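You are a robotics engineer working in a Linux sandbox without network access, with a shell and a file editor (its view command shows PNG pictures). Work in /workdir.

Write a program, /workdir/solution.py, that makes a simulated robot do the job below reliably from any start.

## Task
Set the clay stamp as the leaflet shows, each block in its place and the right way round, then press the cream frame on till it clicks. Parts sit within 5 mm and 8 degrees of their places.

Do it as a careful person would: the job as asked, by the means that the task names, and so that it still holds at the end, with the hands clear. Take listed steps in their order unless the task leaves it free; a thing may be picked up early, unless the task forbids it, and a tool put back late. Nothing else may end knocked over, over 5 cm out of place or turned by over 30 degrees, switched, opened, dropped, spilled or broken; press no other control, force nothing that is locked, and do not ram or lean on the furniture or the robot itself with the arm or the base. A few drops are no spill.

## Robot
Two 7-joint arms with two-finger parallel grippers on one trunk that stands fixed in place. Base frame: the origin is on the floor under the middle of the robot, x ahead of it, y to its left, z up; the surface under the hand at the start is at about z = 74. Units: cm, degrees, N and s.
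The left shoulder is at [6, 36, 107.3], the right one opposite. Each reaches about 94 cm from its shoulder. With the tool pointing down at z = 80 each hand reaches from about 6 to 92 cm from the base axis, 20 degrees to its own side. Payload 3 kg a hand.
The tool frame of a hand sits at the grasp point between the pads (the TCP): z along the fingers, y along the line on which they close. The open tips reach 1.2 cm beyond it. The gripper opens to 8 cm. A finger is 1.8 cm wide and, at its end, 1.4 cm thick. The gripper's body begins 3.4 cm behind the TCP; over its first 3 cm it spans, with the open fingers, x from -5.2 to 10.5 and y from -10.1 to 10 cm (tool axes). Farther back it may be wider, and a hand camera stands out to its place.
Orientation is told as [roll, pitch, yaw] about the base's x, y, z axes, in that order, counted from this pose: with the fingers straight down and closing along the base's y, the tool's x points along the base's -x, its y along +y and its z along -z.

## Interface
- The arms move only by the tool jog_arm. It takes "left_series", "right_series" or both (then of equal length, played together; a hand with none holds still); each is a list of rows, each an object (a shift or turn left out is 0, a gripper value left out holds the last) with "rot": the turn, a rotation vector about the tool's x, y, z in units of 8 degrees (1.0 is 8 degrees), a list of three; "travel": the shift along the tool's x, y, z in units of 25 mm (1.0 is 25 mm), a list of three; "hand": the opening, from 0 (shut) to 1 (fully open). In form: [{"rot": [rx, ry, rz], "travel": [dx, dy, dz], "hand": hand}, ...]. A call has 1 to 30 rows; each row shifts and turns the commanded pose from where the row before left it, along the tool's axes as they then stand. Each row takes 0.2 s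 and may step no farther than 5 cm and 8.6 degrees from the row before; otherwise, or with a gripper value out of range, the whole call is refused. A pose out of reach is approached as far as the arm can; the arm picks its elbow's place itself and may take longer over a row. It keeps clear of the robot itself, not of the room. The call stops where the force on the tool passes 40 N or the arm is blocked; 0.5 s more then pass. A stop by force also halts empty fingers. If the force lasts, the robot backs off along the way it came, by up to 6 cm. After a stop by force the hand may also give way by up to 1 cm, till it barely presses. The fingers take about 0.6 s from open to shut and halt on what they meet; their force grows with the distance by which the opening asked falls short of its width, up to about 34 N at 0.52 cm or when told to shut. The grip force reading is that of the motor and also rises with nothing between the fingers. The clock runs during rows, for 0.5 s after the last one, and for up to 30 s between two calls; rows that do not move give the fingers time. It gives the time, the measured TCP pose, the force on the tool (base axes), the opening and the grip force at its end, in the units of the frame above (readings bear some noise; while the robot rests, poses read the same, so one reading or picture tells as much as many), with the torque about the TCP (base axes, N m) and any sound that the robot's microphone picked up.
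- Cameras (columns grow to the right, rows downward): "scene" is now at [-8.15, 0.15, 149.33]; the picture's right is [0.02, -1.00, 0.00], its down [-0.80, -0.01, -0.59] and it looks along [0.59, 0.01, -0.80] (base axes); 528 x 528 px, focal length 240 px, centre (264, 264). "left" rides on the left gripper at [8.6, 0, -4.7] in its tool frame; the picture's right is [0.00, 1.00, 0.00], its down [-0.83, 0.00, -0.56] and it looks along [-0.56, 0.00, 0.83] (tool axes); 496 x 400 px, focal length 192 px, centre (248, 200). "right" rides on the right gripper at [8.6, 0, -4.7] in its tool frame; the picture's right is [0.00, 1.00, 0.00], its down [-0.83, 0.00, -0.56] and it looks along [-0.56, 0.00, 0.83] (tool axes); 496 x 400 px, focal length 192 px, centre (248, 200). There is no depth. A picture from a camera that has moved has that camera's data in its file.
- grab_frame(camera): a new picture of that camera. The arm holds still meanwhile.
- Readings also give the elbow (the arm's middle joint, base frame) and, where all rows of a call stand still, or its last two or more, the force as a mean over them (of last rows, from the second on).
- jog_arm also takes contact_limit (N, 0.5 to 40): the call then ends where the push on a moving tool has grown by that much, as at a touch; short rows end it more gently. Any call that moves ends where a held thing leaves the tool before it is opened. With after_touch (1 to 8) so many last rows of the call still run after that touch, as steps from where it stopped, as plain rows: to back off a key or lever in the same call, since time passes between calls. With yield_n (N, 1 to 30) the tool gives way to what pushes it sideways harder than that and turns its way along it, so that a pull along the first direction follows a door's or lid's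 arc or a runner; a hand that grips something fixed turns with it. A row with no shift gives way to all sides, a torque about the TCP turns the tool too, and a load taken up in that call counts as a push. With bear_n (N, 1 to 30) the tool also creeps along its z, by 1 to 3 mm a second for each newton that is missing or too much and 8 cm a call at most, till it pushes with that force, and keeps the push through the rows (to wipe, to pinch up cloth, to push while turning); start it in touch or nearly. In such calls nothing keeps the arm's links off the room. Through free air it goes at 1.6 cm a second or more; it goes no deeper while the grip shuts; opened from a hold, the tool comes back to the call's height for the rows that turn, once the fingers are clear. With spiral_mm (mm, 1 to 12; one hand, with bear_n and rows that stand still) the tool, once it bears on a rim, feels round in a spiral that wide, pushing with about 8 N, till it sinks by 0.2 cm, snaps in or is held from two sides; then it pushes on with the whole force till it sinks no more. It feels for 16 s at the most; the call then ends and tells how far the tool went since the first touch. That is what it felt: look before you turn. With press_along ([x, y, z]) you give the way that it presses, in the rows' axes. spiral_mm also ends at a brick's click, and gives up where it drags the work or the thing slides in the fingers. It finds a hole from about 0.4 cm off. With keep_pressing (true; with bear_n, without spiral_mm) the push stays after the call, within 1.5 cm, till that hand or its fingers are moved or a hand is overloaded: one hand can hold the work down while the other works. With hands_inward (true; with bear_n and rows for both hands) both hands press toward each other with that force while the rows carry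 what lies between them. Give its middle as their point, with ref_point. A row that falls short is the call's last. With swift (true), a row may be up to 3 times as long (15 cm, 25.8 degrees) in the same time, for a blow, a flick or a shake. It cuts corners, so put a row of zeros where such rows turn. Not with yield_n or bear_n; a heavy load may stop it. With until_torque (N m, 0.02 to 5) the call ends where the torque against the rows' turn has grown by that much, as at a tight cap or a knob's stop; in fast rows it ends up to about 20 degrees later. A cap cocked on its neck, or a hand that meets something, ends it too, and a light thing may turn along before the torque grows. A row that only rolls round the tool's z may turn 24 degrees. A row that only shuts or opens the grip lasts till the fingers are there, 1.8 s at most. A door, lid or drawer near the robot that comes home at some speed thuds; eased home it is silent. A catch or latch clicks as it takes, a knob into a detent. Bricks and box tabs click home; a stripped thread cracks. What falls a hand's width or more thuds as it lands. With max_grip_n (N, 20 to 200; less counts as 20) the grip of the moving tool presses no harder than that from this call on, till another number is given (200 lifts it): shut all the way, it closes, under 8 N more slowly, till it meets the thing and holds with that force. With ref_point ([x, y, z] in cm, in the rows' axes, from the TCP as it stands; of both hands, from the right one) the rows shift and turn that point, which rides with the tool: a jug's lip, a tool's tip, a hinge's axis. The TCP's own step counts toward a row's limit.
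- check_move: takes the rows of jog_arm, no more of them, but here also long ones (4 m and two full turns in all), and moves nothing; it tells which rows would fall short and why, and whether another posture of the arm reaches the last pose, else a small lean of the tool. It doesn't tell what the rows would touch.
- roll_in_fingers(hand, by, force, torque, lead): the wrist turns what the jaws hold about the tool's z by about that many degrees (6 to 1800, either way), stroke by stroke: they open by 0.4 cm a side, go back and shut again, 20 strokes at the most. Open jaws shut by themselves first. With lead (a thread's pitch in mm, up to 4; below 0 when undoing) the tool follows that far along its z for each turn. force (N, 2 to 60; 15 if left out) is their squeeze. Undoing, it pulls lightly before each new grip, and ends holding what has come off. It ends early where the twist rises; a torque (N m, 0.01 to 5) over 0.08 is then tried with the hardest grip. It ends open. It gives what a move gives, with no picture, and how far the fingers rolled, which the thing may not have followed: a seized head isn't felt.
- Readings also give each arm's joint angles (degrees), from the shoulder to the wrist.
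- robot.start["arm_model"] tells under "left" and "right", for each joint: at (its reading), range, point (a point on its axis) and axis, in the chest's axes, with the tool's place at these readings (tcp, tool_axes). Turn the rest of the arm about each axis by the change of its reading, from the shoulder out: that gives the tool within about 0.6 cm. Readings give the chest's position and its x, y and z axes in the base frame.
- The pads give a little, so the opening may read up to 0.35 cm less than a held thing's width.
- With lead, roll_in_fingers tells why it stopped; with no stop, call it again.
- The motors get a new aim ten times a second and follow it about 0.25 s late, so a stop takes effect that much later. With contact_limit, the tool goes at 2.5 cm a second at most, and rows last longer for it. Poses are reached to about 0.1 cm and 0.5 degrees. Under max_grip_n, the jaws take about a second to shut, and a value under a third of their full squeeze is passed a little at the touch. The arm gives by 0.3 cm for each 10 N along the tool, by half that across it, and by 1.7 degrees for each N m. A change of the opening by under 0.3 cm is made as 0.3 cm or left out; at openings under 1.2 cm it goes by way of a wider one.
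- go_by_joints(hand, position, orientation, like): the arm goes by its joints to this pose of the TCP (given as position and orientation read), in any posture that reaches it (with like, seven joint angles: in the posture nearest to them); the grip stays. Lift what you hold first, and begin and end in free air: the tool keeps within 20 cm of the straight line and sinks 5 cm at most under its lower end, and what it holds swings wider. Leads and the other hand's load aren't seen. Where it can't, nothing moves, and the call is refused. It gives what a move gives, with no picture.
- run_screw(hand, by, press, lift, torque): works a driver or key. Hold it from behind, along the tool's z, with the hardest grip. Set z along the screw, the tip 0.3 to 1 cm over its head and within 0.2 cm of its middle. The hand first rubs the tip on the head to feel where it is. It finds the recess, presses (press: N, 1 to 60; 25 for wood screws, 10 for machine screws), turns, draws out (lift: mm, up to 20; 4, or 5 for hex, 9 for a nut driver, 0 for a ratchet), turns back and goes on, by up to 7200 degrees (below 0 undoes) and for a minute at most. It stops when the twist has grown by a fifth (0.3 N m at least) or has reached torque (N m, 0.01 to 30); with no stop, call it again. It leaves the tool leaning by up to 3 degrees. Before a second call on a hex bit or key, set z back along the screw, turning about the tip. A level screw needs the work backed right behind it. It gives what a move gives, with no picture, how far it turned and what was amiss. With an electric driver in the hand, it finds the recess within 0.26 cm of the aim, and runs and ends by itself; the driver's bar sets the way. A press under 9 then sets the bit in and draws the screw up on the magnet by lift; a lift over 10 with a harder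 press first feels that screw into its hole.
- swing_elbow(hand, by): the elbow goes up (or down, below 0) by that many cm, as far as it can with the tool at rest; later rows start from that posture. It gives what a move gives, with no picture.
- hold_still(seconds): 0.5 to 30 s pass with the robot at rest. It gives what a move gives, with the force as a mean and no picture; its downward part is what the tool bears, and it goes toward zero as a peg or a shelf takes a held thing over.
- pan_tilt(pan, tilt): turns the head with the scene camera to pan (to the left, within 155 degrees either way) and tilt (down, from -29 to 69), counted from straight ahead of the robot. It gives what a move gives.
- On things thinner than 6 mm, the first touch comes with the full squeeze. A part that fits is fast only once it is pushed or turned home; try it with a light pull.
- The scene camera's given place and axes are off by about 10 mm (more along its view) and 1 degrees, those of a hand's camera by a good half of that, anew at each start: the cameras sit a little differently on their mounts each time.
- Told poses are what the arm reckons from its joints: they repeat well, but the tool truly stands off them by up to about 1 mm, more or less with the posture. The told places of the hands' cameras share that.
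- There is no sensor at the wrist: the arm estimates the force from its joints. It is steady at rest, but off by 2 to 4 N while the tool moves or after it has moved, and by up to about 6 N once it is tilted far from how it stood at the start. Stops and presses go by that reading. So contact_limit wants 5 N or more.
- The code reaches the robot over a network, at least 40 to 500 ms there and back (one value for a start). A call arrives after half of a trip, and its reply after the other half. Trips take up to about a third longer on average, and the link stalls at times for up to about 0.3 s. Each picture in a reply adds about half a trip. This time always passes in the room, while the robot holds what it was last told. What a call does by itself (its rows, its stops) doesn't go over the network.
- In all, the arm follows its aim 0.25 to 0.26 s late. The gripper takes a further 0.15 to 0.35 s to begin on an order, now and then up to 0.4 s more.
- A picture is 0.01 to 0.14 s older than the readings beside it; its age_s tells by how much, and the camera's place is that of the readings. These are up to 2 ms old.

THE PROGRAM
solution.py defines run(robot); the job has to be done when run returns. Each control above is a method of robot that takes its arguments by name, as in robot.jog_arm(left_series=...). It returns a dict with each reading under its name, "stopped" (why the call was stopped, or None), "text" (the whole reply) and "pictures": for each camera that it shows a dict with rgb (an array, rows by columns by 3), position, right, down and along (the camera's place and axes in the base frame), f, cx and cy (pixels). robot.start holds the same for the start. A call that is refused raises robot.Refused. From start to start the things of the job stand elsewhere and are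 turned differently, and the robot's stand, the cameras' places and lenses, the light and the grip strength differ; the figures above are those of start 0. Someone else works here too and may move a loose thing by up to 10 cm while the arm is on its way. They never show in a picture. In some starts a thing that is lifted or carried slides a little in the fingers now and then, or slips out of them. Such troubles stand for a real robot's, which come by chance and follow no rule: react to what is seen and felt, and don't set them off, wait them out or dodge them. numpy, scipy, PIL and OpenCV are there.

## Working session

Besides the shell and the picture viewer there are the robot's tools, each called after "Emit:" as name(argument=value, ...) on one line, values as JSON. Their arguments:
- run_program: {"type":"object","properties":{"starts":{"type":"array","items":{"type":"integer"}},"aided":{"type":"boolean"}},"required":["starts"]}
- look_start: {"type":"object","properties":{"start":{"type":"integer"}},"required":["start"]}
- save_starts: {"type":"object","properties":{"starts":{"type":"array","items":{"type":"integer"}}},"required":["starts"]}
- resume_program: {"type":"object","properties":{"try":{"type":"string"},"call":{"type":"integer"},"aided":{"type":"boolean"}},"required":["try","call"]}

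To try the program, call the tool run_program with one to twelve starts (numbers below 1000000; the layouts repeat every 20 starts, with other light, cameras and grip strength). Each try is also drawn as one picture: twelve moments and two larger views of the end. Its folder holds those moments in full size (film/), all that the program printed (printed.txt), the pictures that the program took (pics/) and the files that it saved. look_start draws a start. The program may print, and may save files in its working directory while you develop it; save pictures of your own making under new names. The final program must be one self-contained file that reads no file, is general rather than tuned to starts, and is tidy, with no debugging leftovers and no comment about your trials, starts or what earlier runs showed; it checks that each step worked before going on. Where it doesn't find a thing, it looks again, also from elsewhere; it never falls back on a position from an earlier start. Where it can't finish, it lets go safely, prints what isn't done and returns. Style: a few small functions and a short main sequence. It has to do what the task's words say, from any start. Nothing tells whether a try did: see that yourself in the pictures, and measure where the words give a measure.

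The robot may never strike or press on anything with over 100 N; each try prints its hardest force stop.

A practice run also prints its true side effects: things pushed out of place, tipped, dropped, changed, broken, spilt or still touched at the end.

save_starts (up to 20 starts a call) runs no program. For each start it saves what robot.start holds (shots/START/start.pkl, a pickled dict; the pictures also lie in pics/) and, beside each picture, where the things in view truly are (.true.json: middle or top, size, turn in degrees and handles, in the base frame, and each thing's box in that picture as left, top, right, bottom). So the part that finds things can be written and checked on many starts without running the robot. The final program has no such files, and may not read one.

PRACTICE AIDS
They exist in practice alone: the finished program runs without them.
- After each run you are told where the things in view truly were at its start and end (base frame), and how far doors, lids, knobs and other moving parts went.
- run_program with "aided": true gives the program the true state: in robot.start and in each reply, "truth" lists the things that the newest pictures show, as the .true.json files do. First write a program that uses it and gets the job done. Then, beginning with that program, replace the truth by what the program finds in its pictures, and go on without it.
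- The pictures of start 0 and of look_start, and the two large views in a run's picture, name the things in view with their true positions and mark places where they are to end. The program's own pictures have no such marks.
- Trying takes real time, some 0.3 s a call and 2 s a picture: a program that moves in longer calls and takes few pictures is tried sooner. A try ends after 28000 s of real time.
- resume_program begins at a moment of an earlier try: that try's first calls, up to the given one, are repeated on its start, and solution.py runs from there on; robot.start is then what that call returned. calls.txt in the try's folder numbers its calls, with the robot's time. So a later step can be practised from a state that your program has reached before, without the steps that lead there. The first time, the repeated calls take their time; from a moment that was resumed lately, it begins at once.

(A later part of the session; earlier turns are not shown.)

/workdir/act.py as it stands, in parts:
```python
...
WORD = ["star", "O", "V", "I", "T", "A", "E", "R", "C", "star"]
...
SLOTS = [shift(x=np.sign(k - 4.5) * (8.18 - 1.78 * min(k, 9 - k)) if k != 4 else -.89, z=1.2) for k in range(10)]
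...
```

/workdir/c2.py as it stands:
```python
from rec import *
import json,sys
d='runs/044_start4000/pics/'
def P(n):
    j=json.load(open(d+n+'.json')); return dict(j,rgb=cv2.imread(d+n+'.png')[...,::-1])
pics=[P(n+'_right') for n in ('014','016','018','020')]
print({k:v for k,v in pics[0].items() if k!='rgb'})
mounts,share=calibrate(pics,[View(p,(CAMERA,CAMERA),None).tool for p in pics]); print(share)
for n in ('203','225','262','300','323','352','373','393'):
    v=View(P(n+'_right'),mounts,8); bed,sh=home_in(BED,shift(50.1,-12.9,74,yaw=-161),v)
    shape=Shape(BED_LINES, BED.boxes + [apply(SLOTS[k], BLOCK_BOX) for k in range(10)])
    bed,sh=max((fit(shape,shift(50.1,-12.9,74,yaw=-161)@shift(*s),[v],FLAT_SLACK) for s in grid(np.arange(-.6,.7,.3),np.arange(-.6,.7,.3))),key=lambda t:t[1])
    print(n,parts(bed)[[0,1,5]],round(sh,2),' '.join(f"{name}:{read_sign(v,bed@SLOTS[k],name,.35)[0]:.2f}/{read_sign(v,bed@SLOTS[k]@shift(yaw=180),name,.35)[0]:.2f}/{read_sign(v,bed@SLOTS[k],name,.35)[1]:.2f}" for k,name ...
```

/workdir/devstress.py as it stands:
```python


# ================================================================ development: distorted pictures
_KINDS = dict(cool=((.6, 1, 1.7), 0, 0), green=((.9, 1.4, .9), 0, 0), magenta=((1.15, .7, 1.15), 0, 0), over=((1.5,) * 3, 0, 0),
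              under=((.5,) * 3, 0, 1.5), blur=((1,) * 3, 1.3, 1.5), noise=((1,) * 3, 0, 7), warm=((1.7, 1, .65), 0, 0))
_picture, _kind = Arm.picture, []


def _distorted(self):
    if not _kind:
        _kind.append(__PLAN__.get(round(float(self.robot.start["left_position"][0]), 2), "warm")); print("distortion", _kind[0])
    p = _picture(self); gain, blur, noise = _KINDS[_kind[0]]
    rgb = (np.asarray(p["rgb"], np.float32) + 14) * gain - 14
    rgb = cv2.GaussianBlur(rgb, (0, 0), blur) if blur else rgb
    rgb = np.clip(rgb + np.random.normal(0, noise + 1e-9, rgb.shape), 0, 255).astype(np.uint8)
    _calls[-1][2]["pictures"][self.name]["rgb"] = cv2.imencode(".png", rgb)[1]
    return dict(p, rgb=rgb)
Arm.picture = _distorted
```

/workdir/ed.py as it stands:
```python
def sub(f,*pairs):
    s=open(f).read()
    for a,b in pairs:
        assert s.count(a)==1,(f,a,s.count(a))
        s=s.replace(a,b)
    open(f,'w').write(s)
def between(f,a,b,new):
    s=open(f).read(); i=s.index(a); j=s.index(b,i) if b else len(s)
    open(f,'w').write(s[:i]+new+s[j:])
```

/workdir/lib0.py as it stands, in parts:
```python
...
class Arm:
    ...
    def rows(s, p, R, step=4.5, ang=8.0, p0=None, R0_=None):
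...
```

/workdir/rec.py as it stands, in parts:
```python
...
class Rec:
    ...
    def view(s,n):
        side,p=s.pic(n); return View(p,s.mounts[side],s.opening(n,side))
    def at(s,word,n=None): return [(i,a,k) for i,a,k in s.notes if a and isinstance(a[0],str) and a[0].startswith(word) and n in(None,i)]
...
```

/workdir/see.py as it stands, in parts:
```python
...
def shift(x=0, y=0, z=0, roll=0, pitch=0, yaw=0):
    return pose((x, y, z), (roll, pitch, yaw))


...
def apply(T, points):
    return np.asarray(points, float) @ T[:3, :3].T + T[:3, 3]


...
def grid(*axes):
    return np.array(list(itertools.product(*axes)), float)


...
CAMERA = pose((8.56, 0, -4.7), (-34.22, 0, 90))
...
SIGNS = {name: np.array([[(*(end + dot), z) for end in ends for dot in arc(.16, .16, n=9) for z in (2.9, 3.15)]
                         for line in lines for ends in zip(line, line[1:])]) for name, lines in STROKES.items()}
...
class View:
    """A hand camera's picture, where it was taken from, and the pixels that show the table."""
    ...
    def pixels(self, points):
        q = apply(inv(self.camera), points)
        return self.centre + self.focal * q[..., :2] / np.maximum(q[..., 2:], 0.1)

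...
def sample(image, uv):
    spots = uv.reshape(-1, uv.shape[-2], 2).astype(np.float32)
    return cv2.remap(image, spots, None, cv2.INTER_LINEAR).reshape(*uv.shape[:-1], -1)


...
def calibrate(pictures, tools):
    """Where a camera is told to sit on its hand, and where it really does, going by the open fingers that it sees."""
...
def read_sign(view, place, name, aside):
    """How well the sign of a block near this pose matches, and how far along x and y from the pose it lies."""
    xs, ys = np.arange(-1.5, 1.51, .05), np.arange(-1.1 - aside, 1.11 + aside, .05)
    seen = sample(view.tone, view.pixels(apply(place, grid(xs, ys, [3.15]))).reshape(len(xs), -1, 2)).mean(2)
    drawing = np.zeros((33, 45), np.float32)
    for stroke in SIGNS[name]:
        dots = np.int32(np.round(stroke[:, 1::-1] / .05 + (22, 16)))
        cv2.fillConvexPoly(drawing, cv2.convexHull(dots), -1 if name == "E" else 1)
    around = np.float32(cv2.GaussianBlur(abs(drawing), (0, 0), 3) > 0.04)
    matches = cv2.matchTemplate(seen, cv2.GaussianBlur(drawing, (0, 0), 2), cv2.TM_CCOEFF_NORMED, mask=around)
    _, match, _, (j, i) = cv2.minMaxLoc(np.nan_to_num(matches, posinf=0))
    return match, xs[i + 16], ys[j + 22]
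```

```bash
cd /workdir && cat > c3.py <<'E'
from rec import *
import glob,os,json
from multiprocessing import Pool
def rs(view, place, name, aside, w):
    xs, ys = np.arange(-1.5, 1.51, .05), np.arange(-1.1 - aside, 1.11 + aside, .05)
    seen = sample(view.tone, view.pixels(apply(place, grid(xs, ys, [3.15]))).reshape(len(xs), -1, 2)) @ np.float32(w)
    drawing = np.zeros((33, 45), np.float32)
    for stroke in SIGNS[name]:
        cv2.fillConvexPoly(drawing, cv2.convexHull(np.int32(np.round(stroke[:, 1::-1] / .05 + (22, 16)))), 1)
    around = np.float32(cv2.GaussianBlur(drawing, (0, 0), 3) > 0.04)
    matches = cv2.matchTemplate(seen, cv2.GaussianBlur(drawing, (0, 0), 2), cv2.TM_CCOEFF_NORMED, mask=around)
    _, match, _, (j, i) = cv2.minMaxLoc(np.nan_to_num(matches, posinf=0))
    return match, xs[i + 16], ys[j + 22]
WS={'E':[(-1,-1,-1),(-1,0,0),(-1,-1,.5),(-1,-1,1),(-1,-1,2),(-1,0,1),(-1,0,.5)],'*':[(1,1,1),(0,0,1),(0,1,1)]}
def ev(v,bed,k): return [(*rs(v,bed@SLOTS[k],WORD[k],.35,w)[:2],rs(v,bed@SLOTS[k]@shift(yaw=180),WORD[k],.35,w)[0]) for w in WS['E' if k==6 else '*']]
def one(d):
    if not os.path.exists(d+'/record.pkl'): return []
    r=Rec(os.path.basename(d)); out=[]; bed=None; rows={}
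    for i,a,k in r.notes:
        if a[0]=='bed': bed=shift(*a[1])
        if a[0]=='refit bed' and bed is not None and a[2]>.38:
            bed=bed@shift(*a[1]); rows[i]=bed
    for n in sorted({i for i,a,k in r.at('row')}|{r.at('bed')[0][0]+2}):
        if n not in rows: continue
        ok={a[1] for i,a,k in r.at('row',n) if a[-1] is True}
        v=r.view(n)
        for k in range(1,9): out.append((os.path.basename(d),n,WORD[k],WORD[k] in ok,ev(v,rows[n],k)))
    return out
if __name__=='__main__':
    with Pool(2) as p: al=[x for o in p.map(one,sorted(glob.glob('runs/02[678]_*')+glob.glob('runs/034*')+glob.glob('runs/04[123]*'))) for x in o if not x[0].startswith('034_start410')]
    for name in 'EOVITARC':
        for j,w in enumerate(WS['E' if name=='E' else '*']):
            t=np.array([x[4][j] for x in al if x[2]==name and x[3]]); f=np.array([x[4][j] for x in al if x[2]==name and not x[3]])
            print(name,w,len(t),'match',np.percentile(t[:,0],[0,5,50]),'margin',np.percentile(t[:,0]-t[:,2],[0,5,50]),'x',np.percentile(t[:,1],[0,50,100]),'absent',len(f),np.sort(f[abs(f[:,1])<.48,0])[-3:])
    d='runs/044_start4000/pics/'
    P=lambda n:dict(json.load(open(d+n+'.json')),rgb=cv2.imread(d+n+'.png')[...,::-1])
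    pics=[P(n+'_right') for n in ('014','016','018','020')]
    mounts,share=calibrate(pics,[View(p,(CAMERA,CAMERA),None).tool for p in pics])
    for n in ('203','225','300'): print(n,np.round(ev(View(P(n+'_right'),mounts,8),shift(50.13,-12.9,74,yaw=-160.9),6),2).tolist())
E
time python c3.py
```

```text
E (-1, -1, -1) 106 match [0.56 0.64 0.74] margin [0.15 0.19 0.3 ] x [-0.2  -0.05  0.15] absent 79 [0.5  0.54 0.59]
E (-1, 0, 0) 106 match [0.76 0.79 0.86] margin [0.32 0.35 0.44] x [-0.2  -0.05  0.15] absent 79 [0.55 0.6  0.61]
E (-1, -1, 0.5) 106 match [0.79 0.81 0.88] margin [0.35 0.4  0.49] x [-0.2  -0.05  0.15] absent 79 [0.55 0.6  0.61]
E (-1, -1, 1) 106 match [0.81 0.84 0.89] margin [0.41 0.46 0.52] x [-0.2   0.    0.15] absent 79 [0.5  0.54 0.62]
E (-1, -1, 2) 106 match [0.68 0.73 0.84] margin [0.42 0.44 0.51] x [-0.2   0.    0.15] absent 79 [0.42 0.47 0.48]
E (-1, 0, 1) 106 match [0.68 0.73 0.84] margin [0.41 0.43 0.48] x [-0.2   0.    0.15] absent 79 [0.43 0.45 0.48]
E (-1, 0, 0.5) 106 match [0.82 0.84 0.89] margin [0.43 0.45 0.5 ] x [-0.2   0.    0.15] absent 79 [0.34 0.37 0.39]
O (1, 1, 1) 84 match [0.65 0.68 0.73] margin [-0. -0. -0.] x [-0.15  0.    0.1 ] absent 101 [0.3  0.3  0.31]
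O (0, 0, 1) 84 match [0.6  0.63 0.7 ] margin [-0. -0.  0.] x [-0.2  0.   0.1] absent 101 [0.31 0.31 0.32]
O (0, 1, 1) 84 match [0.69 0.72 0.78] margin [-0. -0. -0.] x [-0.15  0.    0.1 ] absent 101 [0.31 0.31 0.31]
V (1, 1, 1) 81 match [0.8  0.86 0.91] margin [0.43 0.44 0.49] x [-0.15  0.    0.1 ] absent 104 [0.34 0.34 0.34]
V (0, 0, 1) 81 match [0.64 0.72 0.82] margin [0.31 0.35 0.42] x [-0.15  0.    0.1 ] absent 104 [0.34 0.34 0.34]
V (0, 1, 1) 81 match [0.79 0.85 0.9 ] margin [0.42 0.45 0.51] x [-0.15  0.    0.1 ] absent 104 [0.34 0.34 0.34]
I (1, 1, 1) 81 match [0.85 0.88 0.92] margin [-0. -0. -0.] x [-0.2   0.    0.15] absent 104 [0.24 0.27 0.32]
I (0, 0, 1) 81 match [0.64 0.66 0.77] margin [-0.01 -0.    0.  ] x [-0.2  -0.05  0.6 ] absent 104 [0.19 0.29 0.31]
I (0, 1, 1) 81 match [0.78 0.81 0.89] margin [-0. -0. -0.] x [-0.2   0.    0.15] absent 104 [0.24 0.28 0.31]
T (1, 1, 1) 78 match [0.72 0.86 0.92] margin [0.12 0.2  0.34] x [-0.3  -0.05  0.25] absent 107 [0.29 0.33 0.33]
T (0, 0, 1) 78 match [0.5  0.74 0.86] margin [-0.05  0.09  0.31] x [-0.3  -0.05  0.25] absent 107 [0.3  0.34 0.36]
T (0, 1, 1) 78 match [0.57 0.76 0.87] margin [-0.01  0.11  0.31] x [-0.3  -0.05  0.25] absent 107 [0.33 0.33 0.46]
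A (1, 1, 1) 104 match [0.81 0.83 0.9 ] margin [0.44 0.45 0.52] x [-0.15  0.05  0.2 ] absent 81 [0.33 0.38 0.4 ]
A (0, 0, 1) 104 match [0.79 0.8  0.88] margin [0.42 0.44 0.5 ] x [-0.15  0.05  0.2 ] absent 81 [0.34 0.38 0.42]
A (0, 1, 1) 104 match [0.79 0.8  0.87] margin [0.39 0.41 0.49] x [-0.15  0.05  0.2 ] absent 81 [0.33 0.38 0.41]
R (1, 1, 1) 111 match [0.68 0.69 0.81] margin [0.11 0.14 0.28] x [-0.15  0.    0.15] absent 74 [0.29 0.31 0.36]
R (0, 0, 1) 111 match [0.75 0.75 0.85] margin [0.14 0.2  0.34] x [-0.15 -0.05  0.15] absent 74 [0.31 0.32 0.38]
R (0, 1, 1) 111 match [0.72 0.72 0.83] margin [0.14 0.17 0.31] x [-0.15 -0.05  0.15] absent 74 [0.3  0.31 0.37]
C (1, 1, 1) 111 match [0.73 0.74 0.85] margin [0.15 0.15 0.28] x [-0.15 -0.05  0.15] absent 74 [0.24 0.24 0.26]
C (0, 0, 1) 111 match [0.78 0.79 0.87] margin [0.2  0.21 0.34] x [-0.15 -0.05  0.15] absent 74 [0.23 0.24 0.26]
C (0, 1, 1) 111 match [0.79 0.8  0.88] margin [0.21 0.22 0.34] x [-0.15 -0.05  0.15] absent 74 [0.24 0.24 0.26]
203 [[0.44, -0.1, 0.4], [0.71, -0.05, 0.45], [0.78, -0.05, 0.43], [0.85, -0.05, 0.38], [0.81, 0.0, 0.27], [0.82, 0.0, 0.3], [0.86, -0.05, 0.37]]
225 [[0.39, -0.05, 0.38], [0.69, -0.05, 0.46], [0.77, -0.05, 0.43], [0.86, -0.05, 0.39], [0.86, 0.0, 0.29], [0.86, 0.0, 0.32], [0.87, -0.05, 0.39]]
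300 [[0.49, -0.15, 0.39], [0.78, -0.15, 0.46], [0.83, -0.15, 0.44], [0.88, -0.1, 0.39], [0.83, -0.1, 0.32], [0.83, -0.1, 0.33], [0.89, -0.1, 0.42]]
real	0m17.077s
user	0m29.532s
sys	0m0.882s
```

```bash
cd /workdir && python - <<'E'
from ed import *
sub('see.py',('''    seen = sample(view.tone, view.pixels(apply(place, grid(xs, ys, [3.15]))).reshape(len(xs), -1, 2)).mean(2)
''','''    contrast = np.float32((-1, 0, 0.5) if name == "E" else (1, 1, 1))
    seen = sample(view.tone, view.pixels(apply(place, grid(xs, ys, [3.15]))).reshape(len(xs), -1, 2)) @ contrast
'''),('cv2.convexHull(dots), -1 if name == "E" else 1)','cv2.convexHull(dots), 1)'),('cv2.GaussianBlur(abs(drawing), (0, 0), 3)','cv2.GaussianBlur(drawing, (0, 0), 3)'),
('''    """How well the sign of a block near this pose matches, and how far along x and y from the pose it lies."""''','''    """How well the sign of a block near this pose matches, and how far along x and y from the pose it lies.
    The E's sign is grey on yellow; the others are lighter than their blocks."""'''))
E
python c2.py | tail -8; cat > c4.py <<'E'
from rec import *
import glob,os,collections
D=collections.defaultdict(list)
for d in sorted(glob.glob('runs/02[678]_*')+glob.glob('runs/034*')+glob.glob('runs/04[13]*')):
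    b=os.path.basename(d)
    if b=='034_start410': continue
    for l in open(d+'/log.txt'):
        w=l.split()
        if len(w)<3: continue
        if w[1]=='row' and w[2]=='star': D['star '+w[-1]].append((float(w[3]),b))
        if w[1]=='refit' and w[2]=='bed': D['bed .38'].append((float(w[-1]),b))
        if w[1]=='held': D['held .4'].append((float(w[-1]),b))
        if w[1]=='mount': D['mount .5'].append((float(w[-1]),b))
        if w[1]=='sight' and w[2]=='frame': D['frame .45'].append((float(w[-1]),b))
        if w[1]=='signs': D['signs n>=4'].append((sum(x>.6 for x in eval(' '.join(w[2:]))[0]),b))
for k,v in D.items(): v.sort(); print(k,len(v),v[:5],'median',v[len(v)//2][0],'max',v[-1][0])
E
python c4.py
```

```text
203 [  50.13  -12.89 -160.8 ] 0.76 T:0.90/0.67/-0.15 A:0.85/0.33/-0.05 E:0.86/0.37/-0.05 R:0.75/0.49/-0.05
225 [  50.13  -12.88 -160.92] 0.72 T:0.91/0.65/-0.10 A:0.87/0.37/-0.05 E:0.87/0.40/0.00 R:0.77/0.50/0.00
262 [  50.12  -12.91 -160.91] 0.76 T:0.92/0.64/-0.15 A:0.88/0.36/-0.05 E:0.87/0.36/-0.05 R:0.77/0.50/-0.05
300 [  50.12  -12.91 -160.83] 0.77 T:0.91/0.69/-0.15 A:0.87/0.41/-0.10 E:0.89/0.41/-0.10 R:0.74/0.48/-0.15
323 [  50.16  -12.89 -160.95] 0.76 T:0.91/0.63/-0.15 A:0.88/0.35/-0.05 E:0.87/0.39/-0.10 R:0.75/0.50/-0.10
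352 [  50.17  -12.89 -160.97] 0.74 T:0.90/0.64/-0.15 A:0.03/0.02/0.70 E:0.86/0.42/-0.15 R:0.76/0.50/-0.05
373 [  50.12  -12.9  -160.96] 0.75 T:0.91/0.68/-0.15 A:0.05/0.07/0.70 E:0.87/0.40/-0.20 R:0.77/0.52/-0.05
393 [  49.96  -12.31 -160.8 ] 0.13 T:0.00/0.00/-0.70 A:0.00/0.00/-0.70 E:0.00/0.00/-0.70 R:0.00/0.00/-0.70
mount .5 108 [(0.71, '041_start410'), (0.74, '028_start154'), (0.76, '026_start102'), (0.76, '026_start104'), (0.78, '027_start134')] median 0.89 max 0.96
bed .38 779 [(0.39, '026_start111'), (0.47, '027_start134'), (0.53, '027_start134'), (0.53, '028_start158'), (0.53, '043_start2513')] median 0.74 max 0.88
star False 116 [(0.45, '027_start126'), (0.45, '027_start134'), (0.45, '027_start138'), (0.45, '028_start146'), (0.45, '028_start150')] median 0.47 max 0.93
star True 165 [(0.69, '034_start578'), (0.75, '026_start111'), (0.75, '027_start125'), (0.75, '043_start2715'), (0.76, '026_start111')] median 0.88 max 0.95
frame .45 85 [(0.55, '027_start134'), (0.55, '034_start578'), (0.56, '027_start138'), (0.57, '043_start2715'), (0.59, '034_start473')] median 0.72 max 0.84
signs n>=4 57 [(6, '026_start110'), (6, '026_start112'), (6, '026_start117'), (6, '027_start125'), (6, '028_start156')] median 7 max 9
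held .4 22 [(0.5, '043_start2412'), (0.52, '043_start2614'), (0.54, '043_start2513'), (0.57, '043_start2917'), (0.59, '034_start473')] median 0.62 max 0.71
```

```bash
cd /workdir; python build.py final && cp solution.py tmp/final_045.py && python build.py
```

```text
1152 lines final
1226 lines dev
```

Emit:
run_program(starts=[4000,4101,6009,6112,6214,6316,6417,6518])

```text
start 4000: the program ran to its end; ended at 341 s after 196 calls; force stops 0; side effects: none; picture: runs/045_start4000/film.png
truly, at the start (base frame, cm): steel stamp bed middle [50.1, -12.9, 75.6], turned -161.0 degrees; star block middle [61.3, 2.9, 75.6], turned -64.0 degrees; letter block middle [74.5, -45.2, 75.6], turned -86.0 degrees; letter block middle [67.9, 0.1, 75.6], turned -34.0 degrees; letter block middle [69.7, -40.0, 75.6], turned 155.0 degrees; letter block middle [84.3, 10.0, 75.6], turned 55.0 degrees; letter block middle [68.1, -24.9, 75.6], turned -99.0 degrees; letter block middle [57.3, -1.2, 75.6], turned -79.0 degrees; letter block middle [75.4, -24.3, 75.6], turned 175.0 degrees; letter block middle [66.7, 25.9, 75.6], turned 10.0 degrees; star block middle [50.9, -28.1, 75.6], turned 94.0 degrees; keeper frame middle [77.6, -6.4, 75.8], turned 80.0 degrees; frame rest middle [77.3, -5.6, 74.6], turned -92.0 degrees
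truly, at the end (base frame, cm): steel stamp bed middle [50.1, -12.9, 75.6], turned -161.0 degrees; star block middle [42.4, -15.5, 76.8], turned -161.0 degrees; letter block middle [44.1, -15.0, 76.8], turned -161.0 degrees; letter block middle [45.8, -14.4, 76.8], turned -161.0 degrees; letter block middle [47.4, -13.8, 76.8], turned -161.0 degrees; letter block middle [49.1, -13.2, 76.8], turned -161.0 degrees; letter block middle [51.1, -12.6, 76.8], turned -161.0 degrees; letter block middle [52.8, -12.0, 76.8], turned -161.0 degrees; letter block middle [54.5, -11.4, 76.8], turned -161.0 degrees; letter block middle [56.2, -10.8, 76.8], turned 19.0 degrees; star block middle [57.8, -10.2, 76.8], turned 19.0 degrees; keeper frame middle [50.1, -12.9, 76.7], turned 19.0 degrees

start 4101: the program ran to its end; ended at 480 s after 239 calls; force stops 0; side effects: none; picture: runs/045_start4101/film.png
truly, at the start (base frame, cm): steel stamp bed middle [61.7, -4.9, 75.6], turned -126.0 degrees; star block middle [71.6, 12.3, 75.6], turned 40.0 degrees; letter block middle [68.5, -27.1, 75.6], turned -135.0 degrees; letter block middle [57.1, 14.7, 75.6], turned -123.0 degrees; letter block middle [71.6, -38.0, 75.6], turned 0.0 degrees; letter block middle [87.5, 11.8, 75.6], turned 23.0 degrees; letter block middle [63.0, -25.0, 75.6], turned -101.0 degrees; letter block middle [57.1, 8.9, 75.6], turned -88.0 degrees; letter block middle [68.6, -19.4, 75.6], turned 77.0 degrees; letter block middle [71.8, 28.8, 75.6], turned -117.0 degrees; star block middle [50.9, -29.9, 75.6], turned 106.0 degrees; keeper frame middle [77.5, -8.8, 75.8], turned -95.0 degrees; frame rest middle [77.5, -8.8, 74.6], turned -95.0 degrees
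truly, at the end (base frame, cm): steel stamp bed middle [61.7, -4.9, 75.6], turned -126.0 degrees; star block middle [56.9, -11.5, 76.8], turned -126.0 degrees; letter block middle [58.0, -10.1, 76.8], turned -126.0 degrees; letter block middle [59.0, -8.7, 76.8], turned -126.0 degrees; letter block middle [60.0, -7.3, 76.8], turned -126.0 degrees; letter block middle [61.1, -5.8, 76.8], turned -126.0 degrees; letter block middle [62.3, -4.2, 76.8], turned -126.0 degrees; letter block middle [63.4, -2.6, 76.8], turned -126.0 degrees; letter block middle [64.4, -1.2, 76.8], turned -126.0 degrees; letter block middle [65.5, 0.2, 76.8], turned 54.0 degrees; star block middle [66.5, 1.6, 76.8], turned 54.0 degrees; keeper frame middle [61.7, -4.9, 76.7], turned -126.0 degrees
Looking afresh: the hand fell short of its aim

start 6009: the program ran to its end; ended at 452 s after 201 calls; force stops 0; side effects: none; picture: runs/045_start6009/film.png
truly, at the start (base frame, cm): steel stamp bed middle [59.0, 0.8, 75.6], turned 105.0 degrees; star block middle [67.2, 18.6, 75.6], turned -177.0 degrees; letter block middle [47.2, -28.0, 75.6], turned 97.0 degrees; letter block middle [53.2, 25.8, 75.6], turned -37.0 degrees; letter block middle [70.6, -28.1, 75.6], turned -116.0 degrees; letter block middle [55.9, 35.8, 75.6], turned -69.0 degrees; letter block middle [47.9, -5.6, 75.6], turned 42.0 degrees; letter block middle [58.5, 19.4, 75.6], turned -178.0 degrees; letter block middle [67.9, -17.6, 75.6], turned 45.0 degrees; letter block middle [72.5, 42.4, 75.6], turned 17.0 degrees; star block middle [59.8, -22.4, 75.6], turned 162.0 degrees; keeper frame middle [71.9, 0.0, 75.8], turned -92.0 degrees; small clay petal middle [67.8, 67.8, 77.5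], turned -90.0 degrees; clay candle seat middle [74.7, 65.2, 76.1], turned -90.0 degrees; small clay petal middle [67.8, 76.0, 77.5], turned -90.0 degrees; small clay petal middle [75.8, 71.9, 77.5], turned -90.0 degrees
truly, at the end (base frame, cm): steel stamp bed middle [59.0, 0.8, 75.6], turned 105.0 degrees; star block middle [56.9, 8.7, 76.8], turned 105.0 degrees; letter block middle [57.4, 7.0, 76.8], turned 105.0 degrees; letter block middle [57.8, 5.3, 76.8], turned 105.0 degrees; letter block middle [58.3, 3.6, 76.8], turned 105.0 degrees; letter block middle [58.7, 1.8, 76.8], turned 105.0 degrees; letter block middle [59.2, -0.1, 76.8], turned 104.0 degrees; letter block middle [59.7, -1.9, 76.8], turned 105.0 degrees; letter block middle [60.2, -3.6, 76.8], turned 105.0 degrees; letter block middle [60.6, -5.3, 76.8], turned -75.0 degrees; star block middle [61.1, -7.0, 76.8], turned -75.0 degrees; keeper frame middle [59.0, 0.8, 76.7], turned -75.0 degrees

start 6112: the program ran to its end; ended at 386 s after 201 calls; force stops 0; side effects: none; picture: runs/045_start6112/film.png
truly, at the start (base frame, cm): steel stamp bed middle [61.4, -10.2, 75.6], turned 12.0 degrees; star block middle [81.4, 12.8, 75.6], turned -80.0 degrees; letter block middle [58.3, -37.2, 75.6], turned -127.0 degrees; letter block middle [55.3, 9.5, 75.6], turned 49.0 degrees; letter block middle [71.8, -25.1, 75.6], turned 63.0 degrees; letter block middle [74.8, 11.9, 75.6], turned -65.0 degrees; letter block middle [65.8, -20.2, 75.6], turned -76.0 degrees; letter block middle [69.1, 3.7, 75.6], turned -21.0 degrees; letter block middle [72.8, -30.9, 75.6], turned -44.0 degrees; letter block middle [66.9, 18.8, 75.6], turned -41.0 degrees; star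 block middle [64.3, -35.8, 75.6], turned -140.0 degrees; keeper frame middle [82.6, -6.7, 75.8], turned -91.0 degrees; frame rest middle [82.6, -6.7, 74.6], turned -91.0 degrees
truly, at the end (base frame, cm): steel stamp bed middle [61.4, -10.2, 75.6], turned 12.0 degrees; star block middle [69.4, -8.5, 76.8], turned 12.0 degrees; letter block middle [67.7, -8.9, 76.8], turned 12.0 degrees; letter block middle [66.0, -9.2, 76.8], turned 12.0 degrees; letter block middle [64.3, -9.6, 76.8], turned 12.0 degrees; letter block middle [62.5, -10.0, 76.8], turned 12.0 degrees; letter block middle [60.4, -10.4, 76.8], turned 10.0 degrees; letter block middle [58.6, -10.8, 76.8], turned 12.0 degrees; letter block middle [56.9, -11.1, 76.8], turned 12.0 degrees; letter block middle [55.2, -11.5, 76.8], turned 12.0 degrees; star block middle [53.5, -11.9, 76.8], turned -168.0 degrees; keeper frame middle [61.4, -10.2, 76.7], turned 12.0 degrees

start 6214: the program ran to its end; ended at 334 s after 182 calls; force stops 0; side effects: none; picture: runs/045_start6214/film.png
truly, at the start (base frame, cm): steel stamp bed middle [50.7, -4.7, 75.6], turned 128.0 degrees; star block middle [56.4, 16.7, 75.6], turned 159.0 degrees; letter block middle [64.5, -42.5, 75.6], turned -129.0 degrees; letter block middle [60.0, 10.7, 75.6], turned -3.0 degrees; letter block middle [61.2, -32.8, 75.6], turned -171.0 degrees; letter block middle [60.5, 23.9, 75.6], turned 68.0 degrees; letter block middle [51.4, -24.0, 75.6], turned 4.0 degrees; letter block middle [46.7, 10.4, 75.6], turned -35.0 degrees; letter block middle [69.4, -24.2, 75.6], turned -157.0 degrees; letter block middle [48.4, 33.5, 75.6], turned 50.0 degrees; star block middle [60.9, -27.6, 75.6], turned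 -120.0 degrees; keeper frame middle [68.9, -2.9, 75.8], turned -102.0 degrees; stamp leaflet middle [88.0, -9.8, 87.3], turned -92.0 degrees; frame rest middle [68.9, -2.9, 74.6], turned -102.0 degrees
truly, at the end (base frame, cm): steel stamp bed middle [50.7, -4.7, 75.6], turned 128.0 degrees; star block middle [45.7, 1.6, 76.8], turned 129.0 degrees; letter block middle [46.8, 0.3, 76.8], turned 129.0 degrees; letter block middle [47.9, -1.1, 76.8], turned 129.0 degrees; letter block middle [49.0, -2.5, 76.8], turned 129.0 degrees; letter block middle [50.1, -3.8, 76.8], turned 129.0 degrees; letter block middle [51.2, -5.3, 76.8], turned 129.0 degrees; letter block middle [52.5, -6.9, 76.8], turned -52.0 degrees; letter block middle [53.6, -8.3, 76.8], turned 128.0 degrees; letter block middle [54.7, -9.7, 76.8], turned -52.0 degrees; star block middle [55.8, -11.1, 76.8], turned -52.0 degrees; keeper frame middle [50.7, -4.7, 76.7], turned -51.0 degrees; small clay petal middle [62.8, 62.8, 77.5], turned -90.0 degrees

start 6316: the program ran to its end; ended at 443 s after 199 calls; force stops 0; side effects: none; picture: runs/045_start6316/film.png
truly, at the start (base frame, cm): steel stamp bed middle [55.8, -4.8, 75.6], turned 161.0 degrees; star block middle [68.1, 15.5, 75.6], turned -154.0 degrees; letter block middle [42.1, -35.4, 75.6], turned 163.0 degrees; letter block middle [66.6, 5.4, 75.6], turned 60.0 degrees; letter block middle [81.1, -30.3, 75.6], turned 143.0 degrees; letter block middle [62.7, 19.7, 75.6], turned 65.0 degrees; letter block middle [59.2, -20.1, 75.6], turned -117.0 degrees; letter block middle [61.6, 9.4, 75.6], turned 23.0 degrees; letter block middle [75.4, -28.5, 75.6], turned 141.0 degrees; letter block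 middle [56.5, 24.2, 75.6], turned 21.0 degrees; star block middle [47.6, -22.3, 75.6], turned -78.0 degrees; keeper frame middle [73.0, -6.0, 75.8], turned -90.0 degrees; frame rest middle [73.0, -6.0, 74.6], turned -90.0 degrees; stamp leaflet middle [89.9, 6.9, 87.3], turned -96.0 degrees
truly, at the end (base frame, cm): steel stamp bed middle [55.9, -4.8, 75.6], turned 161.0 degrees; star block middle [48.2, -2.3, 76.8], turned 162.0 degrees; letter block middle [49.9, -2.8, 76.8], turned 162.0 degrees; letter block middle [51.6, -3.4, 76.8], turned 162.0 degrees; letter block middle [53.2, -3.9, 76.8], turned 162.0 degrees; letter block middle [54.9, -4.5, 76.8], turned 162.0 degrees; letter block middle [56.7, -5.1, 76.8], turned 161.0 degrees; letter block middle [58.6, -5.7, 76.8], turned -18.0 degrees; letter block middle [60.3, -6.2, 76.8], turned 162.0 degrees; letter block middle [61.9, -6.8, 76.8], turned -18.0 degrees; star block middle [63.6, -7.3, 76.8], turned -18.0 degrees; keeper frame middle [55.9, -4.8, 76.7], turned 162.0 degrees

start 6417: the program ran to its end; ended at 582 s after 313 calls; force stops 0; side effects: none; picture: runs/045_start6417/film.png
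truly, at the start (base frame, cm): steel stamp bed middle [47.8, 7.8, 75.6], turned -60.0 degrees; star block middle [70.6, 19.7, 75.6], turned -79.0 degrees; letter block middle [41.8, -17.7, 75.6], turned 92.0 degrees; letter block middle [51.9, 29.1, 75.6], turned -39.0 degrees; letter block middle [72.8, -16.0, 75.6], turned -51.0 degrees; letter block middle [64.0, 34.1, 75.6], turned 104.0 degrees; letter block middle [55.5, -7.8, 75.6], turned -55.0 degrees; letter block middle [60.3, 24.3, 75.6], turned 159.0 degrees; letter block middle [55.3, -15.1, 75.6], turned 175.0 degrees; letter block middle [38.8, 32.1, 75.6], turned -60.0 degrees; star block middle [44.9, -21.7, 75.6], turned -173.0 degrees; keeper frame middle [64.9, 3.9, 75.6], turned -77.0 degrees; frame rest middle [67.9, 7.3, 74.6], turned -73.0 degrees; stamp leaflet middle [90.9, 7.2, 87.3], turned -84.0 degrees
truly, at the end (base frame, cm): steel stamp bed middle [52.8, 10.1, 75.6], turned -56.0 degrees; star block middle [57.4, 3.4, 76.8], turned -56.0 degrees; letter block middle [56.4, 4.8, 76.8], turned -56.0 degrees; letter block middle [55.5, 6.3, 76.8], turned -56.0 degrees; letter block middle [54.5, 7.8, 76.8], turned -56.0 degrees; letter block middle [53.5, 9.2, 76.8], turned -56.0 degrees; letter block middle [52.4, 10.7, 76.8], turned -56.0 degrees; letter block middle [51.2, 12.5, 76.8], turned 124.0 degrees; letter block middle [50.2, 13.9, 76.8], turned -56.0 degrees; letter block middle [49.3, 15.4, 76.8], turned -56.0 degrees; star block middle [48.2, 16.8, 76.8], turned -56.0 degrees; keeper frame middle [52.8, 10.1, 76.7], turned -56.0 degrees; spacer tube middle [51.5, -75.8, 81.5], turned -90.0 degrees; spacer tube middle [61.5, -75.8, 81.5], turned -90.0 degrees
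Looking afresh: the bed is not where it was
Looking afresh: stopped in row 4 (right hand): the held thing left the tool; the commanded pose is now the measured one
Looking afresh: the frame lay askew on the bed
Looking afresh: stopped in row 4 (right hand): the held thing left the tool; the commanded pose is now the measured one

start 6518: the program ran to its end; ended at 340 s after 184 calls; force stops 0; side effects: none; picture: runs/045_start6518/film.png
truly, at the start (base frame, cm): steel stamp bed middle [57.4, -16.5, 75.6], turned 174.0 degrees; star block middle [71.1, 13.5, 75.6], turned 6.0 degrees; letter block middle [52.2, -34.0, 75.6], turned -73.0 degrees; letter block middle [64.0, 12.5, 75.6], turned -135.0 degrees; letter block middle [76.6, -39.3, 75.6], turned -90.0 degrees; letter block middle [59.4, 7.2, 75.6], turned 118.0 degrees; letter block middle [62.5, -27.0, 75.6], turned -65.0 degrees; letter block middle [57.0, -0.6, 75.6], turned -76.0 degrees; letter block middle [67.7, -29.6, 75.6], turned -87.0 degrees; letter block middle [63.1, 25.2, 75.6], turned -127.0 degrees; star block middle [48.7, -28.4, 75.6], turned -20.0 degrees; keeper frame middle [76.5, -4.8, 75.8], turned -82.0 degrees; small clay petal middle [72.8, 57.8, 77.5], turned -90.0 degrees; clay candle seat middle [79.7, 55.2, 76.1], turned -90.0 degrees; small clay petal middle [80.8, 61.9, 77.5], turned -90.0 degrees
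truly, at the end (base frame, cm): steel stamp bed middle [57.4, -16.5, 75.6], turned 174.0 degrees; star block middle [49.3, -15.6, 76.8], turned -6.0 degrees; letter block middle [51.1, -15.7, 76.8], turned 174.0 degrees; letter block middle [52.8, -15.9, 76.8], turned 174.0 degrees; letter block middle [54.6, -16.1, 76.8], turned 174.0 degrees; letter block middle [56.3, -16.3, 76.8], turned 174.0 degrees; letter block middle [58.1, -16.5, 76.8], turned 174.0 degrees; letter block middle [60.2, -16.8, 76.8], turned -6.0 degrees; letter block middle [62.0, -17.0, 76.8], turned 174.0 degrees; letter block middle [63.7, -17.1, 76.8], turned 174.0 degrees; star block middle [65.5, -17.3, 76.8], turned -6.0 degrees; keeper frame middle [57.4, -16.5, 76.7], turned -6.0 degrees
```

```bash
cd /workdir && grep -E -B5 "TROUBLE" runs/045_start4101/log.txt | cut -c1-260; echo; grep -E "TROUBLE|\] bed |\] frame |plan frame|press|held|AWK|sight frame" runs/045_start6417/log.txt | cut -c1-150; grep -E -B14 "TROUBLE the bed" runs/045_start6417/log.txt | cut -c1-215
```

```text
[89] move left [ 79.52  11.46  86.     0.     0.   180.  ] err [-0.11  0.16  0.04  0.1  -0.4   0.1 ] F [1.3, -1.1, -0.6] 7.98 [8.5, 58.5, 17.0, 60.6, -16.2, 63.4, -155.0] None None
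[90] look left tool-aim [-0.1   0.3   0.07  0.17 -0.15  0.23] tool-reading [0.   0.14 0.03 0.07 0.25 0.13]
[90] blots A 0.79@[87.5 11.5] 0.79@[87.5 11.4]
[90] plan rough A left [ -0.28   0.28   1.83  -0.   -25.   -45.  ] [-28.37  11.31] [ 46.    36.    74.     0.     0.   112.43]
[91] move left [ 87.17  11.6   82.03   0.   -25.   -22.57] err [  3.44  -2.11  -4.46  24.89 -14.22 101.01] F [1.1, -0.1, 0.1] 6.58 [12.7, 77.3, 12.6, 26.3, -4.7, 80.0, -111.8] None None
[91] TROUBLE the hand fell short of its aim

[18] frame [ 65.02   3.93  74.78 -14.27  -2.17 102.95]
[20] TROUBLE the bed is not where it was
[39] frame [ 65.07   3.92  74.79 -15.49  -2.18 103.03]
[41] bed [ 52.78  10.09  74.     0.     0.   -55.82]
[191] plan frame right [-4.   -1.89  1.35  0.    0.    0.  ] [ 58.   -12.    74.     0.     0.   147.43]
[196] sight frame [ 64.99   4.02  74.97 -14.5   -1.81 102.57] 0.75
[196] plan frame right [  4.     0.     1.65   0.     0.   180.  ] direct
[200] move right [ 65.47  -0.02  82.64 -14.5   -1.81 102.57] err [-0.04 -0.12  0.05  0.2   0.12  0.04] F [0.4, 1.3, 0.8] 2.70 [20.2, 40.4, 11.2, 103.1
[200] TROUBLE stopped in row 4 (right hand): the held thing left the tool; the commanded pose is now the measured one
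[225] frame [ 64.32   3.84  74.58 -17.77  -0.59 108.06]
[225] plan frame right [ -1.5   -1.89   1.63   0.   -25.     0.  ] [ 50.    -8.    74.     0.     0.   107.87]
[227] sight frame [ 63.99   4.24  74.46 -13.76  -0.87 107.5 ] 0.76
[227] plan frame right [-4.   -1.89  1.35  0.    0.    0.  ] [ 50.    -8.    74.     0.     0.   107.28]
[230] sight frame [ 64.17   3.95  74.63 -15.28  -0.72 107.79] 0.74
[230] plan frame right [-4.   -1.89  1.35  0.    0.    0.  ] [ 50.   -8.   74.    0.    0.  107.6]
[234] TROUBLE the frame lay askew on the bed
[259] frame [ 49.91  -7.91  73.84   0.41   0.09 107.29]
[263] plan frame right [  1.5    0.     1.65   0.     0.   180.  ] direct
[265] sight frame [ 50.01  -7.92  73.99  -0.08   0.68 107.42] 0.73
[265] plan frame right [  1.5    0.     1.35   0.     0.   180.  ] direct
[269] move right [ 50.45  -9.33  81.56  -0.08   0.68 107.42] err [ 0.07 -0.14  0.71 -0.28  0.12  0.02] F [1.9, 0.7, 1.2] 0.00 [1.1, 26.3, 27.2, 131.5,
[269] TROUBLE stopped in row 4 (right hand): the held thing left the tool; the commanded pose is now the measured one
[291] frame [ 50.04  -7.87  73.86  -0.06   0.08 107.39]
[296] plan frame right [  1.5    0.     1.35   0.     0.   180.  ] direct
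[298] sight frame [ 50.15  -7.88  74.05  -0.01   0.38 107.34] 0.73
[298] plan frame right [  1.5    0.     1.35   0.     0.   180.  ] direct
[304] held frame 0.66
[307] press True 77.51
[6] move left [ 66.17  21.74 103.26   0.     8.01   0.  ] err [ 0.05 -0.12 -0.11  0.    0.09  0.  ] F [-1.0, -2.4, -1.9] 8.00 [2.2, 18.9, 12.2, 97.7, -2.1, 71.7, 14.8] None None
[8] move left [ 59.43  10.13  98.92   0.   -11.3    0.  ] err [ 0.04 -0.04 -0.08 -0.02 -0.   -0.1 ] F [2.0, 0.2, -1.5] 8.00 [11.6, 9.1, 15.3, 123.0, -11.9, 38.7, 35.4] None None
[9] mount [-0.05  0.08 -0.01  0.    0.   -0.  ] [ 0.42 -0.49 -0.01 -0.1   0.36  0.42] 0.88
[10] move left [ 40.  42. 100.   0.   0.   0.] err [ 0.07 -0.09  0.    0.1  -0.2   0.  ] F [0.4, -2.5, -2.5] 8.00 [-4.5, -31.5, -5.8, 160.5, -3.8, 50.7, -7.0] None None
[11] move right [ 43.45 -12.17 100.2    0.    11.69   0.  ] err [-0.05 -0.07 -0.12 -0.1   0.11  0.  ] F [0.2, 1.4, 0.7] 8.00 [23.0, -7.3, 7.1, 135.8, 7.7, 61.8, 25.6] None None
[13] move right [ 48.11 -20.5  103.68   0.    25.59   0.  ] err [ 0.02 -0.06 -0.04 -0.23 -0.19 -0.36] F [-1.0, 0.0, 2.4] 8.00 [16.8, -0.2, 0.1, 121.4, 7.5, 83.2, 14.1] None None
[15] move right [ 66.46 -19.53 103.99  -0.    11.92  -0.  ] err [-0.1  -0.12 -0.11  0.06  0.28  0.2 ] F [-1.0, 0.3, 1.4] 8.00 [17.2, 22.6, -3.6, 90.0, 4.3, 79.3, 12.7] None None
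[17] move right [ 58.74 -12.6   98.75  -0.   -10.44   0.  ] err [-0.02 -0.05 -0.    0.06 -0.16 -0.2 ] F [0.6, 1.2, 1.8] 8.00 [26.0, 6.5, -1.4, 126.3, -7.0, 37.8, 29.6] None None
[18] mount [-0.03 -0.07  0.    0.    0.   -0.  ] [-0.41  0.34 -0.45 -0.38 -0.1  -0.52] 0.92
[18] leaflet [ 81.59   6.43  74.     0.     0.   -84.62] 1.00
[18] frame [ 65.02   3.93  74.78 -14.27  -2.17 102.95]
[19] move right [44.26  5.69 84.    0.    0.   30.53] err [ 0.06 -0.03  0.    0.2   0.1  -0.07] F [-2.0, 0.4, 0.9] 8.00 [36.8, 24.3, 10.3, 123.8, -8.1, 32.6, 22.5] None None
[20] look right tool-aim [ 0.05 -0.04 -0.03  0.1   0.18 -0.06] tool-reading [-0.01 -0.01 -0.03 -0.1   0.08  0.  ]
[20] refit bed [-1.75 -1.03  0.    0.    0.    2.57] 0.25
[20] TROUBLE the bed is not where it was
```

```bash
cd /workdir && awk -F'[][]' '$2>=80 && $2<=135' runs/045_start4101/log.txt | grep -vE "look|locate|row |refit|move right" | cut -c1-235 | awk -F'[][]' '$2<=92 || $2>=112'; for r in 042_start1101 028_start141 026_start101; do echo $r; grep -E "plan (rough )?A|sight A|AWK|TROUBLE" runs/$r/log.txt | cut -c1-150; done
```

```text
[80] move left [ 86.96  11.61  82.8    0.   -30.    22.87] err [ 0.1   0.19 -0.09  0.04  0.2  -0.11] F [0.8, -0.6, -0.2] 3.58 [13.7, 66.0, 9.2, 56.9, -42.8, 40.8, 67.8] None None
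[81] sight A 0.90@[87.6 11.8 74. ] up 1.0 22
[81] plan A left [ -0.7    0.     2.61   0.    42.   180.  ] [70.   12.   74.    0.    0.   22.43]
[83] move left [  87.     11.55   82.81    0.     42.   -157.57] err [  -0.21   -0.36   -0.27   29.31   17.92 -129.99] F [1.9, 1.0, -1.4] 3.58 [10.2, 81.5, 25.0, 26.3, -27.2, 64.2, -3.3] None None
[83] AWKWARD the hand fell short of its aim
[84] move left [ 79.65  11.82  86.     0.     0.   180.  ] err [-0.02  0.04 -0.01  0.3  -0.    0.2 ] F [0.9, 1.3, -0.1] 7.98 [-2.0, 63.1, 36.1, 59.7, -35.2, 67.0, -148.4] None None
[85] blots A 0.76@[87.5 11.5] 0.76@[87.5 11.5]
[86] move left [ 40.  42. 100.   0.   0.  -0.] err [ 0.09  0.05  0.01  0.1   0.2  -0.3 ] F [0.4, 0.6, 0.6] 7.98 [-34.0, -33.8, 25.0, 159.8, 17.2, 53.0, -23.1] None None
[87] move left [ 40.  42. 100.   0.   0.  -0.] err [ 0.04  0.02 -0.03  0.    0.3  -0.1 ] F [0.2, 0.8, 0.5] 7.98 [-34.1, -33.7, 25.1, 159.6, 17.1, 53.1, -23.2] None None
[88] straighten [-9.8, -31.1, -0.2, 160.4, -0.2, 50.5, -9.8] [ 0.01  0.03  0.02 -0.1  -0.2  -0.1 ]
[89] move left [ 79.52  11.46  86.     0.     0.   180.  ] err [-0.11  0.16  0.04  0.1  -0.4   0.1 ] F [1.3, -1.1, -0.6] 7.98 [8.5, 58.5, 17.0, 60.6, -16.2, 63.4, -155.0] None None
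[90] blots A 0.79@[87.5 11.5] 0.79@[87.5 11.4]
[90] plan rough A left [ -0.28   0.28   1.83  -0.   -25.   -45.  ] [-28.37  11.31] [ 46.    36.    74.     0.     0.   112.43]
[91] move left [ 87.17  11.6   82.03   0.   -25.   -22.57] err [  3.44  -2.11  -4.46  24.89 -14.22 101.01] F [1.1, -0.1, 0.1] 6.58 [12.7, 77.3, 12.6, 26.3, -4.7, 80.0, -111.8] None None
[91] TROUBLE the hand fell short of its aim
[113] blocks A [87.53 11.9  74.   26.42] star [ 50.69 -29.82  74.   107.67] O [71.83 28.84 74.   61.78] V [ 68.63 -19.84  74.    69.29] I [57.21  8.85 74.   90.82] T [  62.95  -24.93   74.   -102.38]
[113] plan A left [ -0.7    0.     2.61   0.    42.   180.  ] [70.   12.   74.    0.    0.   26.42]
[115] move left [  86.9    11.58   82.81    0.     42.   -153.58] err [ 0.11  0.02 -0.1   0.12  0.    0.32] F [-0.4, 1.2, -0.9] 3.57 [16.3, 65.0, 5.9, 60.0, -60.8, 38.4, -92.3] None None
[116] sight A 0.85@[87.6 11.6 74. ] up 1.0 23
[116] plan A left [ -0.7    0.     2.61   0.    42.   180.  ] [70.  12.  74.   0.   0.  23.2]
[117] move left [  86.92   11.31   80.81    0.     42.   -156.8 ] err [ 0.02 -0.15 -0.    0.2   0.   -0.22] F [1.5, 0.3, -1.4] 3.57 [16.1, 67.0, 5.3, 59.6, -62.2, 35.0, -92.5] None None
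[118] move left [  86.92   11.31   76.61    0.     42.   -156.8 ] err [ 0.13 -0.14 -0.    0.27  0.1  -0.3 ] F [1.0, 0.2, -1.2] 3.57 [16.7, 73.3, 4.3, 54.0, -62.2, 34.1, -91.8] None None
[119] fingers 2.33 40.80 [1.0, 0.3, -1.2] None None
[120] move left [  86.92   11.31   82.81    0.     42.   -156.8 ] err [ 0.1  -0.17  0.03  0.2   0.   -0.22] F [2.0, 2.1, -2.4] 2.33 [16.0, 64.4, 5.4, 61.4, -61.2, 35.5, -93.5] None None
[121] move left [  69.35   11.72   82.81    0.     42.   -156.8 ] err [ 0.04 -0.22  0.04 -0.06  0.1  -0.15] F [1.3, 1.3, -1.6] 2.33 [24.1, 37.2, -1.6, 107.0, -82.8, 28.3, -59.8] None None
[122] move left [  69.35   11.72   76.66    0.     42.   -156.8 ] err [ 0.01 -0.12  0.   -0.06  0.2  -0.15] F [2.8, -0.2, 2.1] 2.33 [25.4, 45.4, -3.1, 102.3, -88.3, 27.3, -52.5] None None
[123] fingers 3.31 0.00 [2.9, -0.4, -0.6] None None
[124] move left [  69.35   11.72   82.86    0.     42.   -156.8 ] err [-0.07 -0.13  0.09 -0.03  0.2  -0.08] F [2.0, 1.8, -0.5] 3.31 [24.3, 37.4, -1.6, 106.9, -82.8, 28.3, -59.8] None None
[124] plan A left [-0.2  0.   2.3  0.   0.   0. ] direct
[125] move left [69.82 11.92 82.5  -0.    0.   23.2 ] err [-0.13  0.12  0.07  0.2  -0.3  -0.3 ] F [0.2, 0.2, 0.2] 3.61 [23.1, 41.5, -2.9, 95.6, 2.7, 42.7, 42.4] None None
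[126] sight A 0.94@[69.9 12.1 74. ] up 1.0 23
[126] plan A left [-0.2  0.   2.3  0.   0.   0. ] direct
[127] move left [69.73 12.05 80.5   0.    0.   22.88] err [-0.03 -0.02 -0.07  0.    0.2  -0.32] F [1.0, 0.2, 0.7] 3.61 [22.9, 43.5, -2.6, 95.0, 2.9, 41.7, 42.1] None None
[128] move left [69.73 12.05 76.3   0.    0.   22.88] err [ 0.03 -0.01  0.01  0.    0.2  -0.32] F [0.8, 0.5, 0.5] 3.61 [22.8, 48.5, -2.4, 93.4, 3.1, 38.4, 42.0] None None
[129] fingers 2.33 41.50 [0.9, 0.3, 0.3] None None
[130] move left [69.73 12.05 82.5   0.    0.   22.88] err [-0.    0.05  0.06 -0.1   0.2  -0.32] F [1.7, 0.9, 1.0] 2.33 [23.0, 41.4, -2.8, 95.6, 2.8, 43.3, 42.1] None None
[131] move left [  57.78    1.6    82.45    0.      0.   -125.76] err [ 0.04  0.05 -0.05  0.1  -0.1  -0.36] F [1.2, 1.0, -0.4] 2.33 [7.6, 36.8, 26.9, 109.8, -25.1, 39.4, -75.7] None None
[132] hold A [ 0.02  0.    0.12 -0.   -0.41 -0.  ] 1
[133] move left [  61.63   -5.49   82.33    0.      0.41 -126.14] err [ 0.09 -0.18 -0.02 -0.2  -0.21 -0.14] F [1.2, 1.0, -0.4] 2.33 [15.0, 46.9, 25.7, 91.5, -25.8, 47.4, -74.7] None None
[134] lowered 0 [-0.06 -0.13  0.6   0.2  -0.01  0.14]
[135] move left [  61.72   -5.56   78.73    0.      0.41 -126.14] err [ 0.04 -0.03  0.09 -0.2  -0.01  0.36] F [0.3, -0.1, -0.5] 2.33 [16.4, 51.2, 24.1, 89.6, -27.3, 45.0, -74.4] None None
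042_start1101
[74] plan A left [ -0.74   0.     2.57   0.    48.   180.  ] [70.   20.   74.    0.    0.   30.84]
[77] sight A 0.85@[87.4 11.7 74. ] up 1.0 24 0.85@[87.4 11.7 74. ] up 1.0 23
[77] plan A left [ -0.7    0.     2.61   0.    42.   180.  ] [66.   20.   74.    0.    0.   23.67]
[85] plan A left [-0.2  0.   2.3  0.   0.   0. ] direct
[87] sight A 0.90@[66.2 20.1 74. ] up 1.0 24
[87] plan A left [-0.2  0.   2.3  0.   0.   0. ] direct
028_start141
[100] plan A left [ -0.7    0.     2.61   0.    42.   180.  ] [70.   12.   74.    0.    0.   23.49]
[105] sight A 0.48@[87.6 11.8 74. ] up 1.0 24 0.47@[87.6 11.8 74. ] up 1.0 24
[105] plan A left [ -0.7    0.     2.61   0.    42.   180.  ] [70.   12.   74.    0.    0.   24.15]
[113] plan A left [-0.2  0.   2.3  0.   0.   0. ] direct
[115] sight A 0.82@[70.  11.9 74. ] up 1.0 24
[115] plan A left [-0.2  0.   2.3  0.   0.   0. ] direct
026_start101
[80] plan A left [ -0.56   0.     2.6    0.   -30.     0.  ] [70.   16.   74.    0.    0.   16.54]
[83] sight A 0.45@[87.6 11.8 74. ] up 1.0 22 0.29@[87.5 13.2 74.9] up 0.0 -70
[83] plan A left [ -0.56   0.     2.6    0.   -30.     0.  ] [70.   20.   74.    0.    0.   21.52]
[91] plan A left [-0.2  0.   2.3  0.   0.   0. ] direct
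[93] sight A 0.76@[69.9 20.  74. ] up 1.0 22
[93] plan A left [-0.2  0.   2.3  0.   0.   0. ] direct
```

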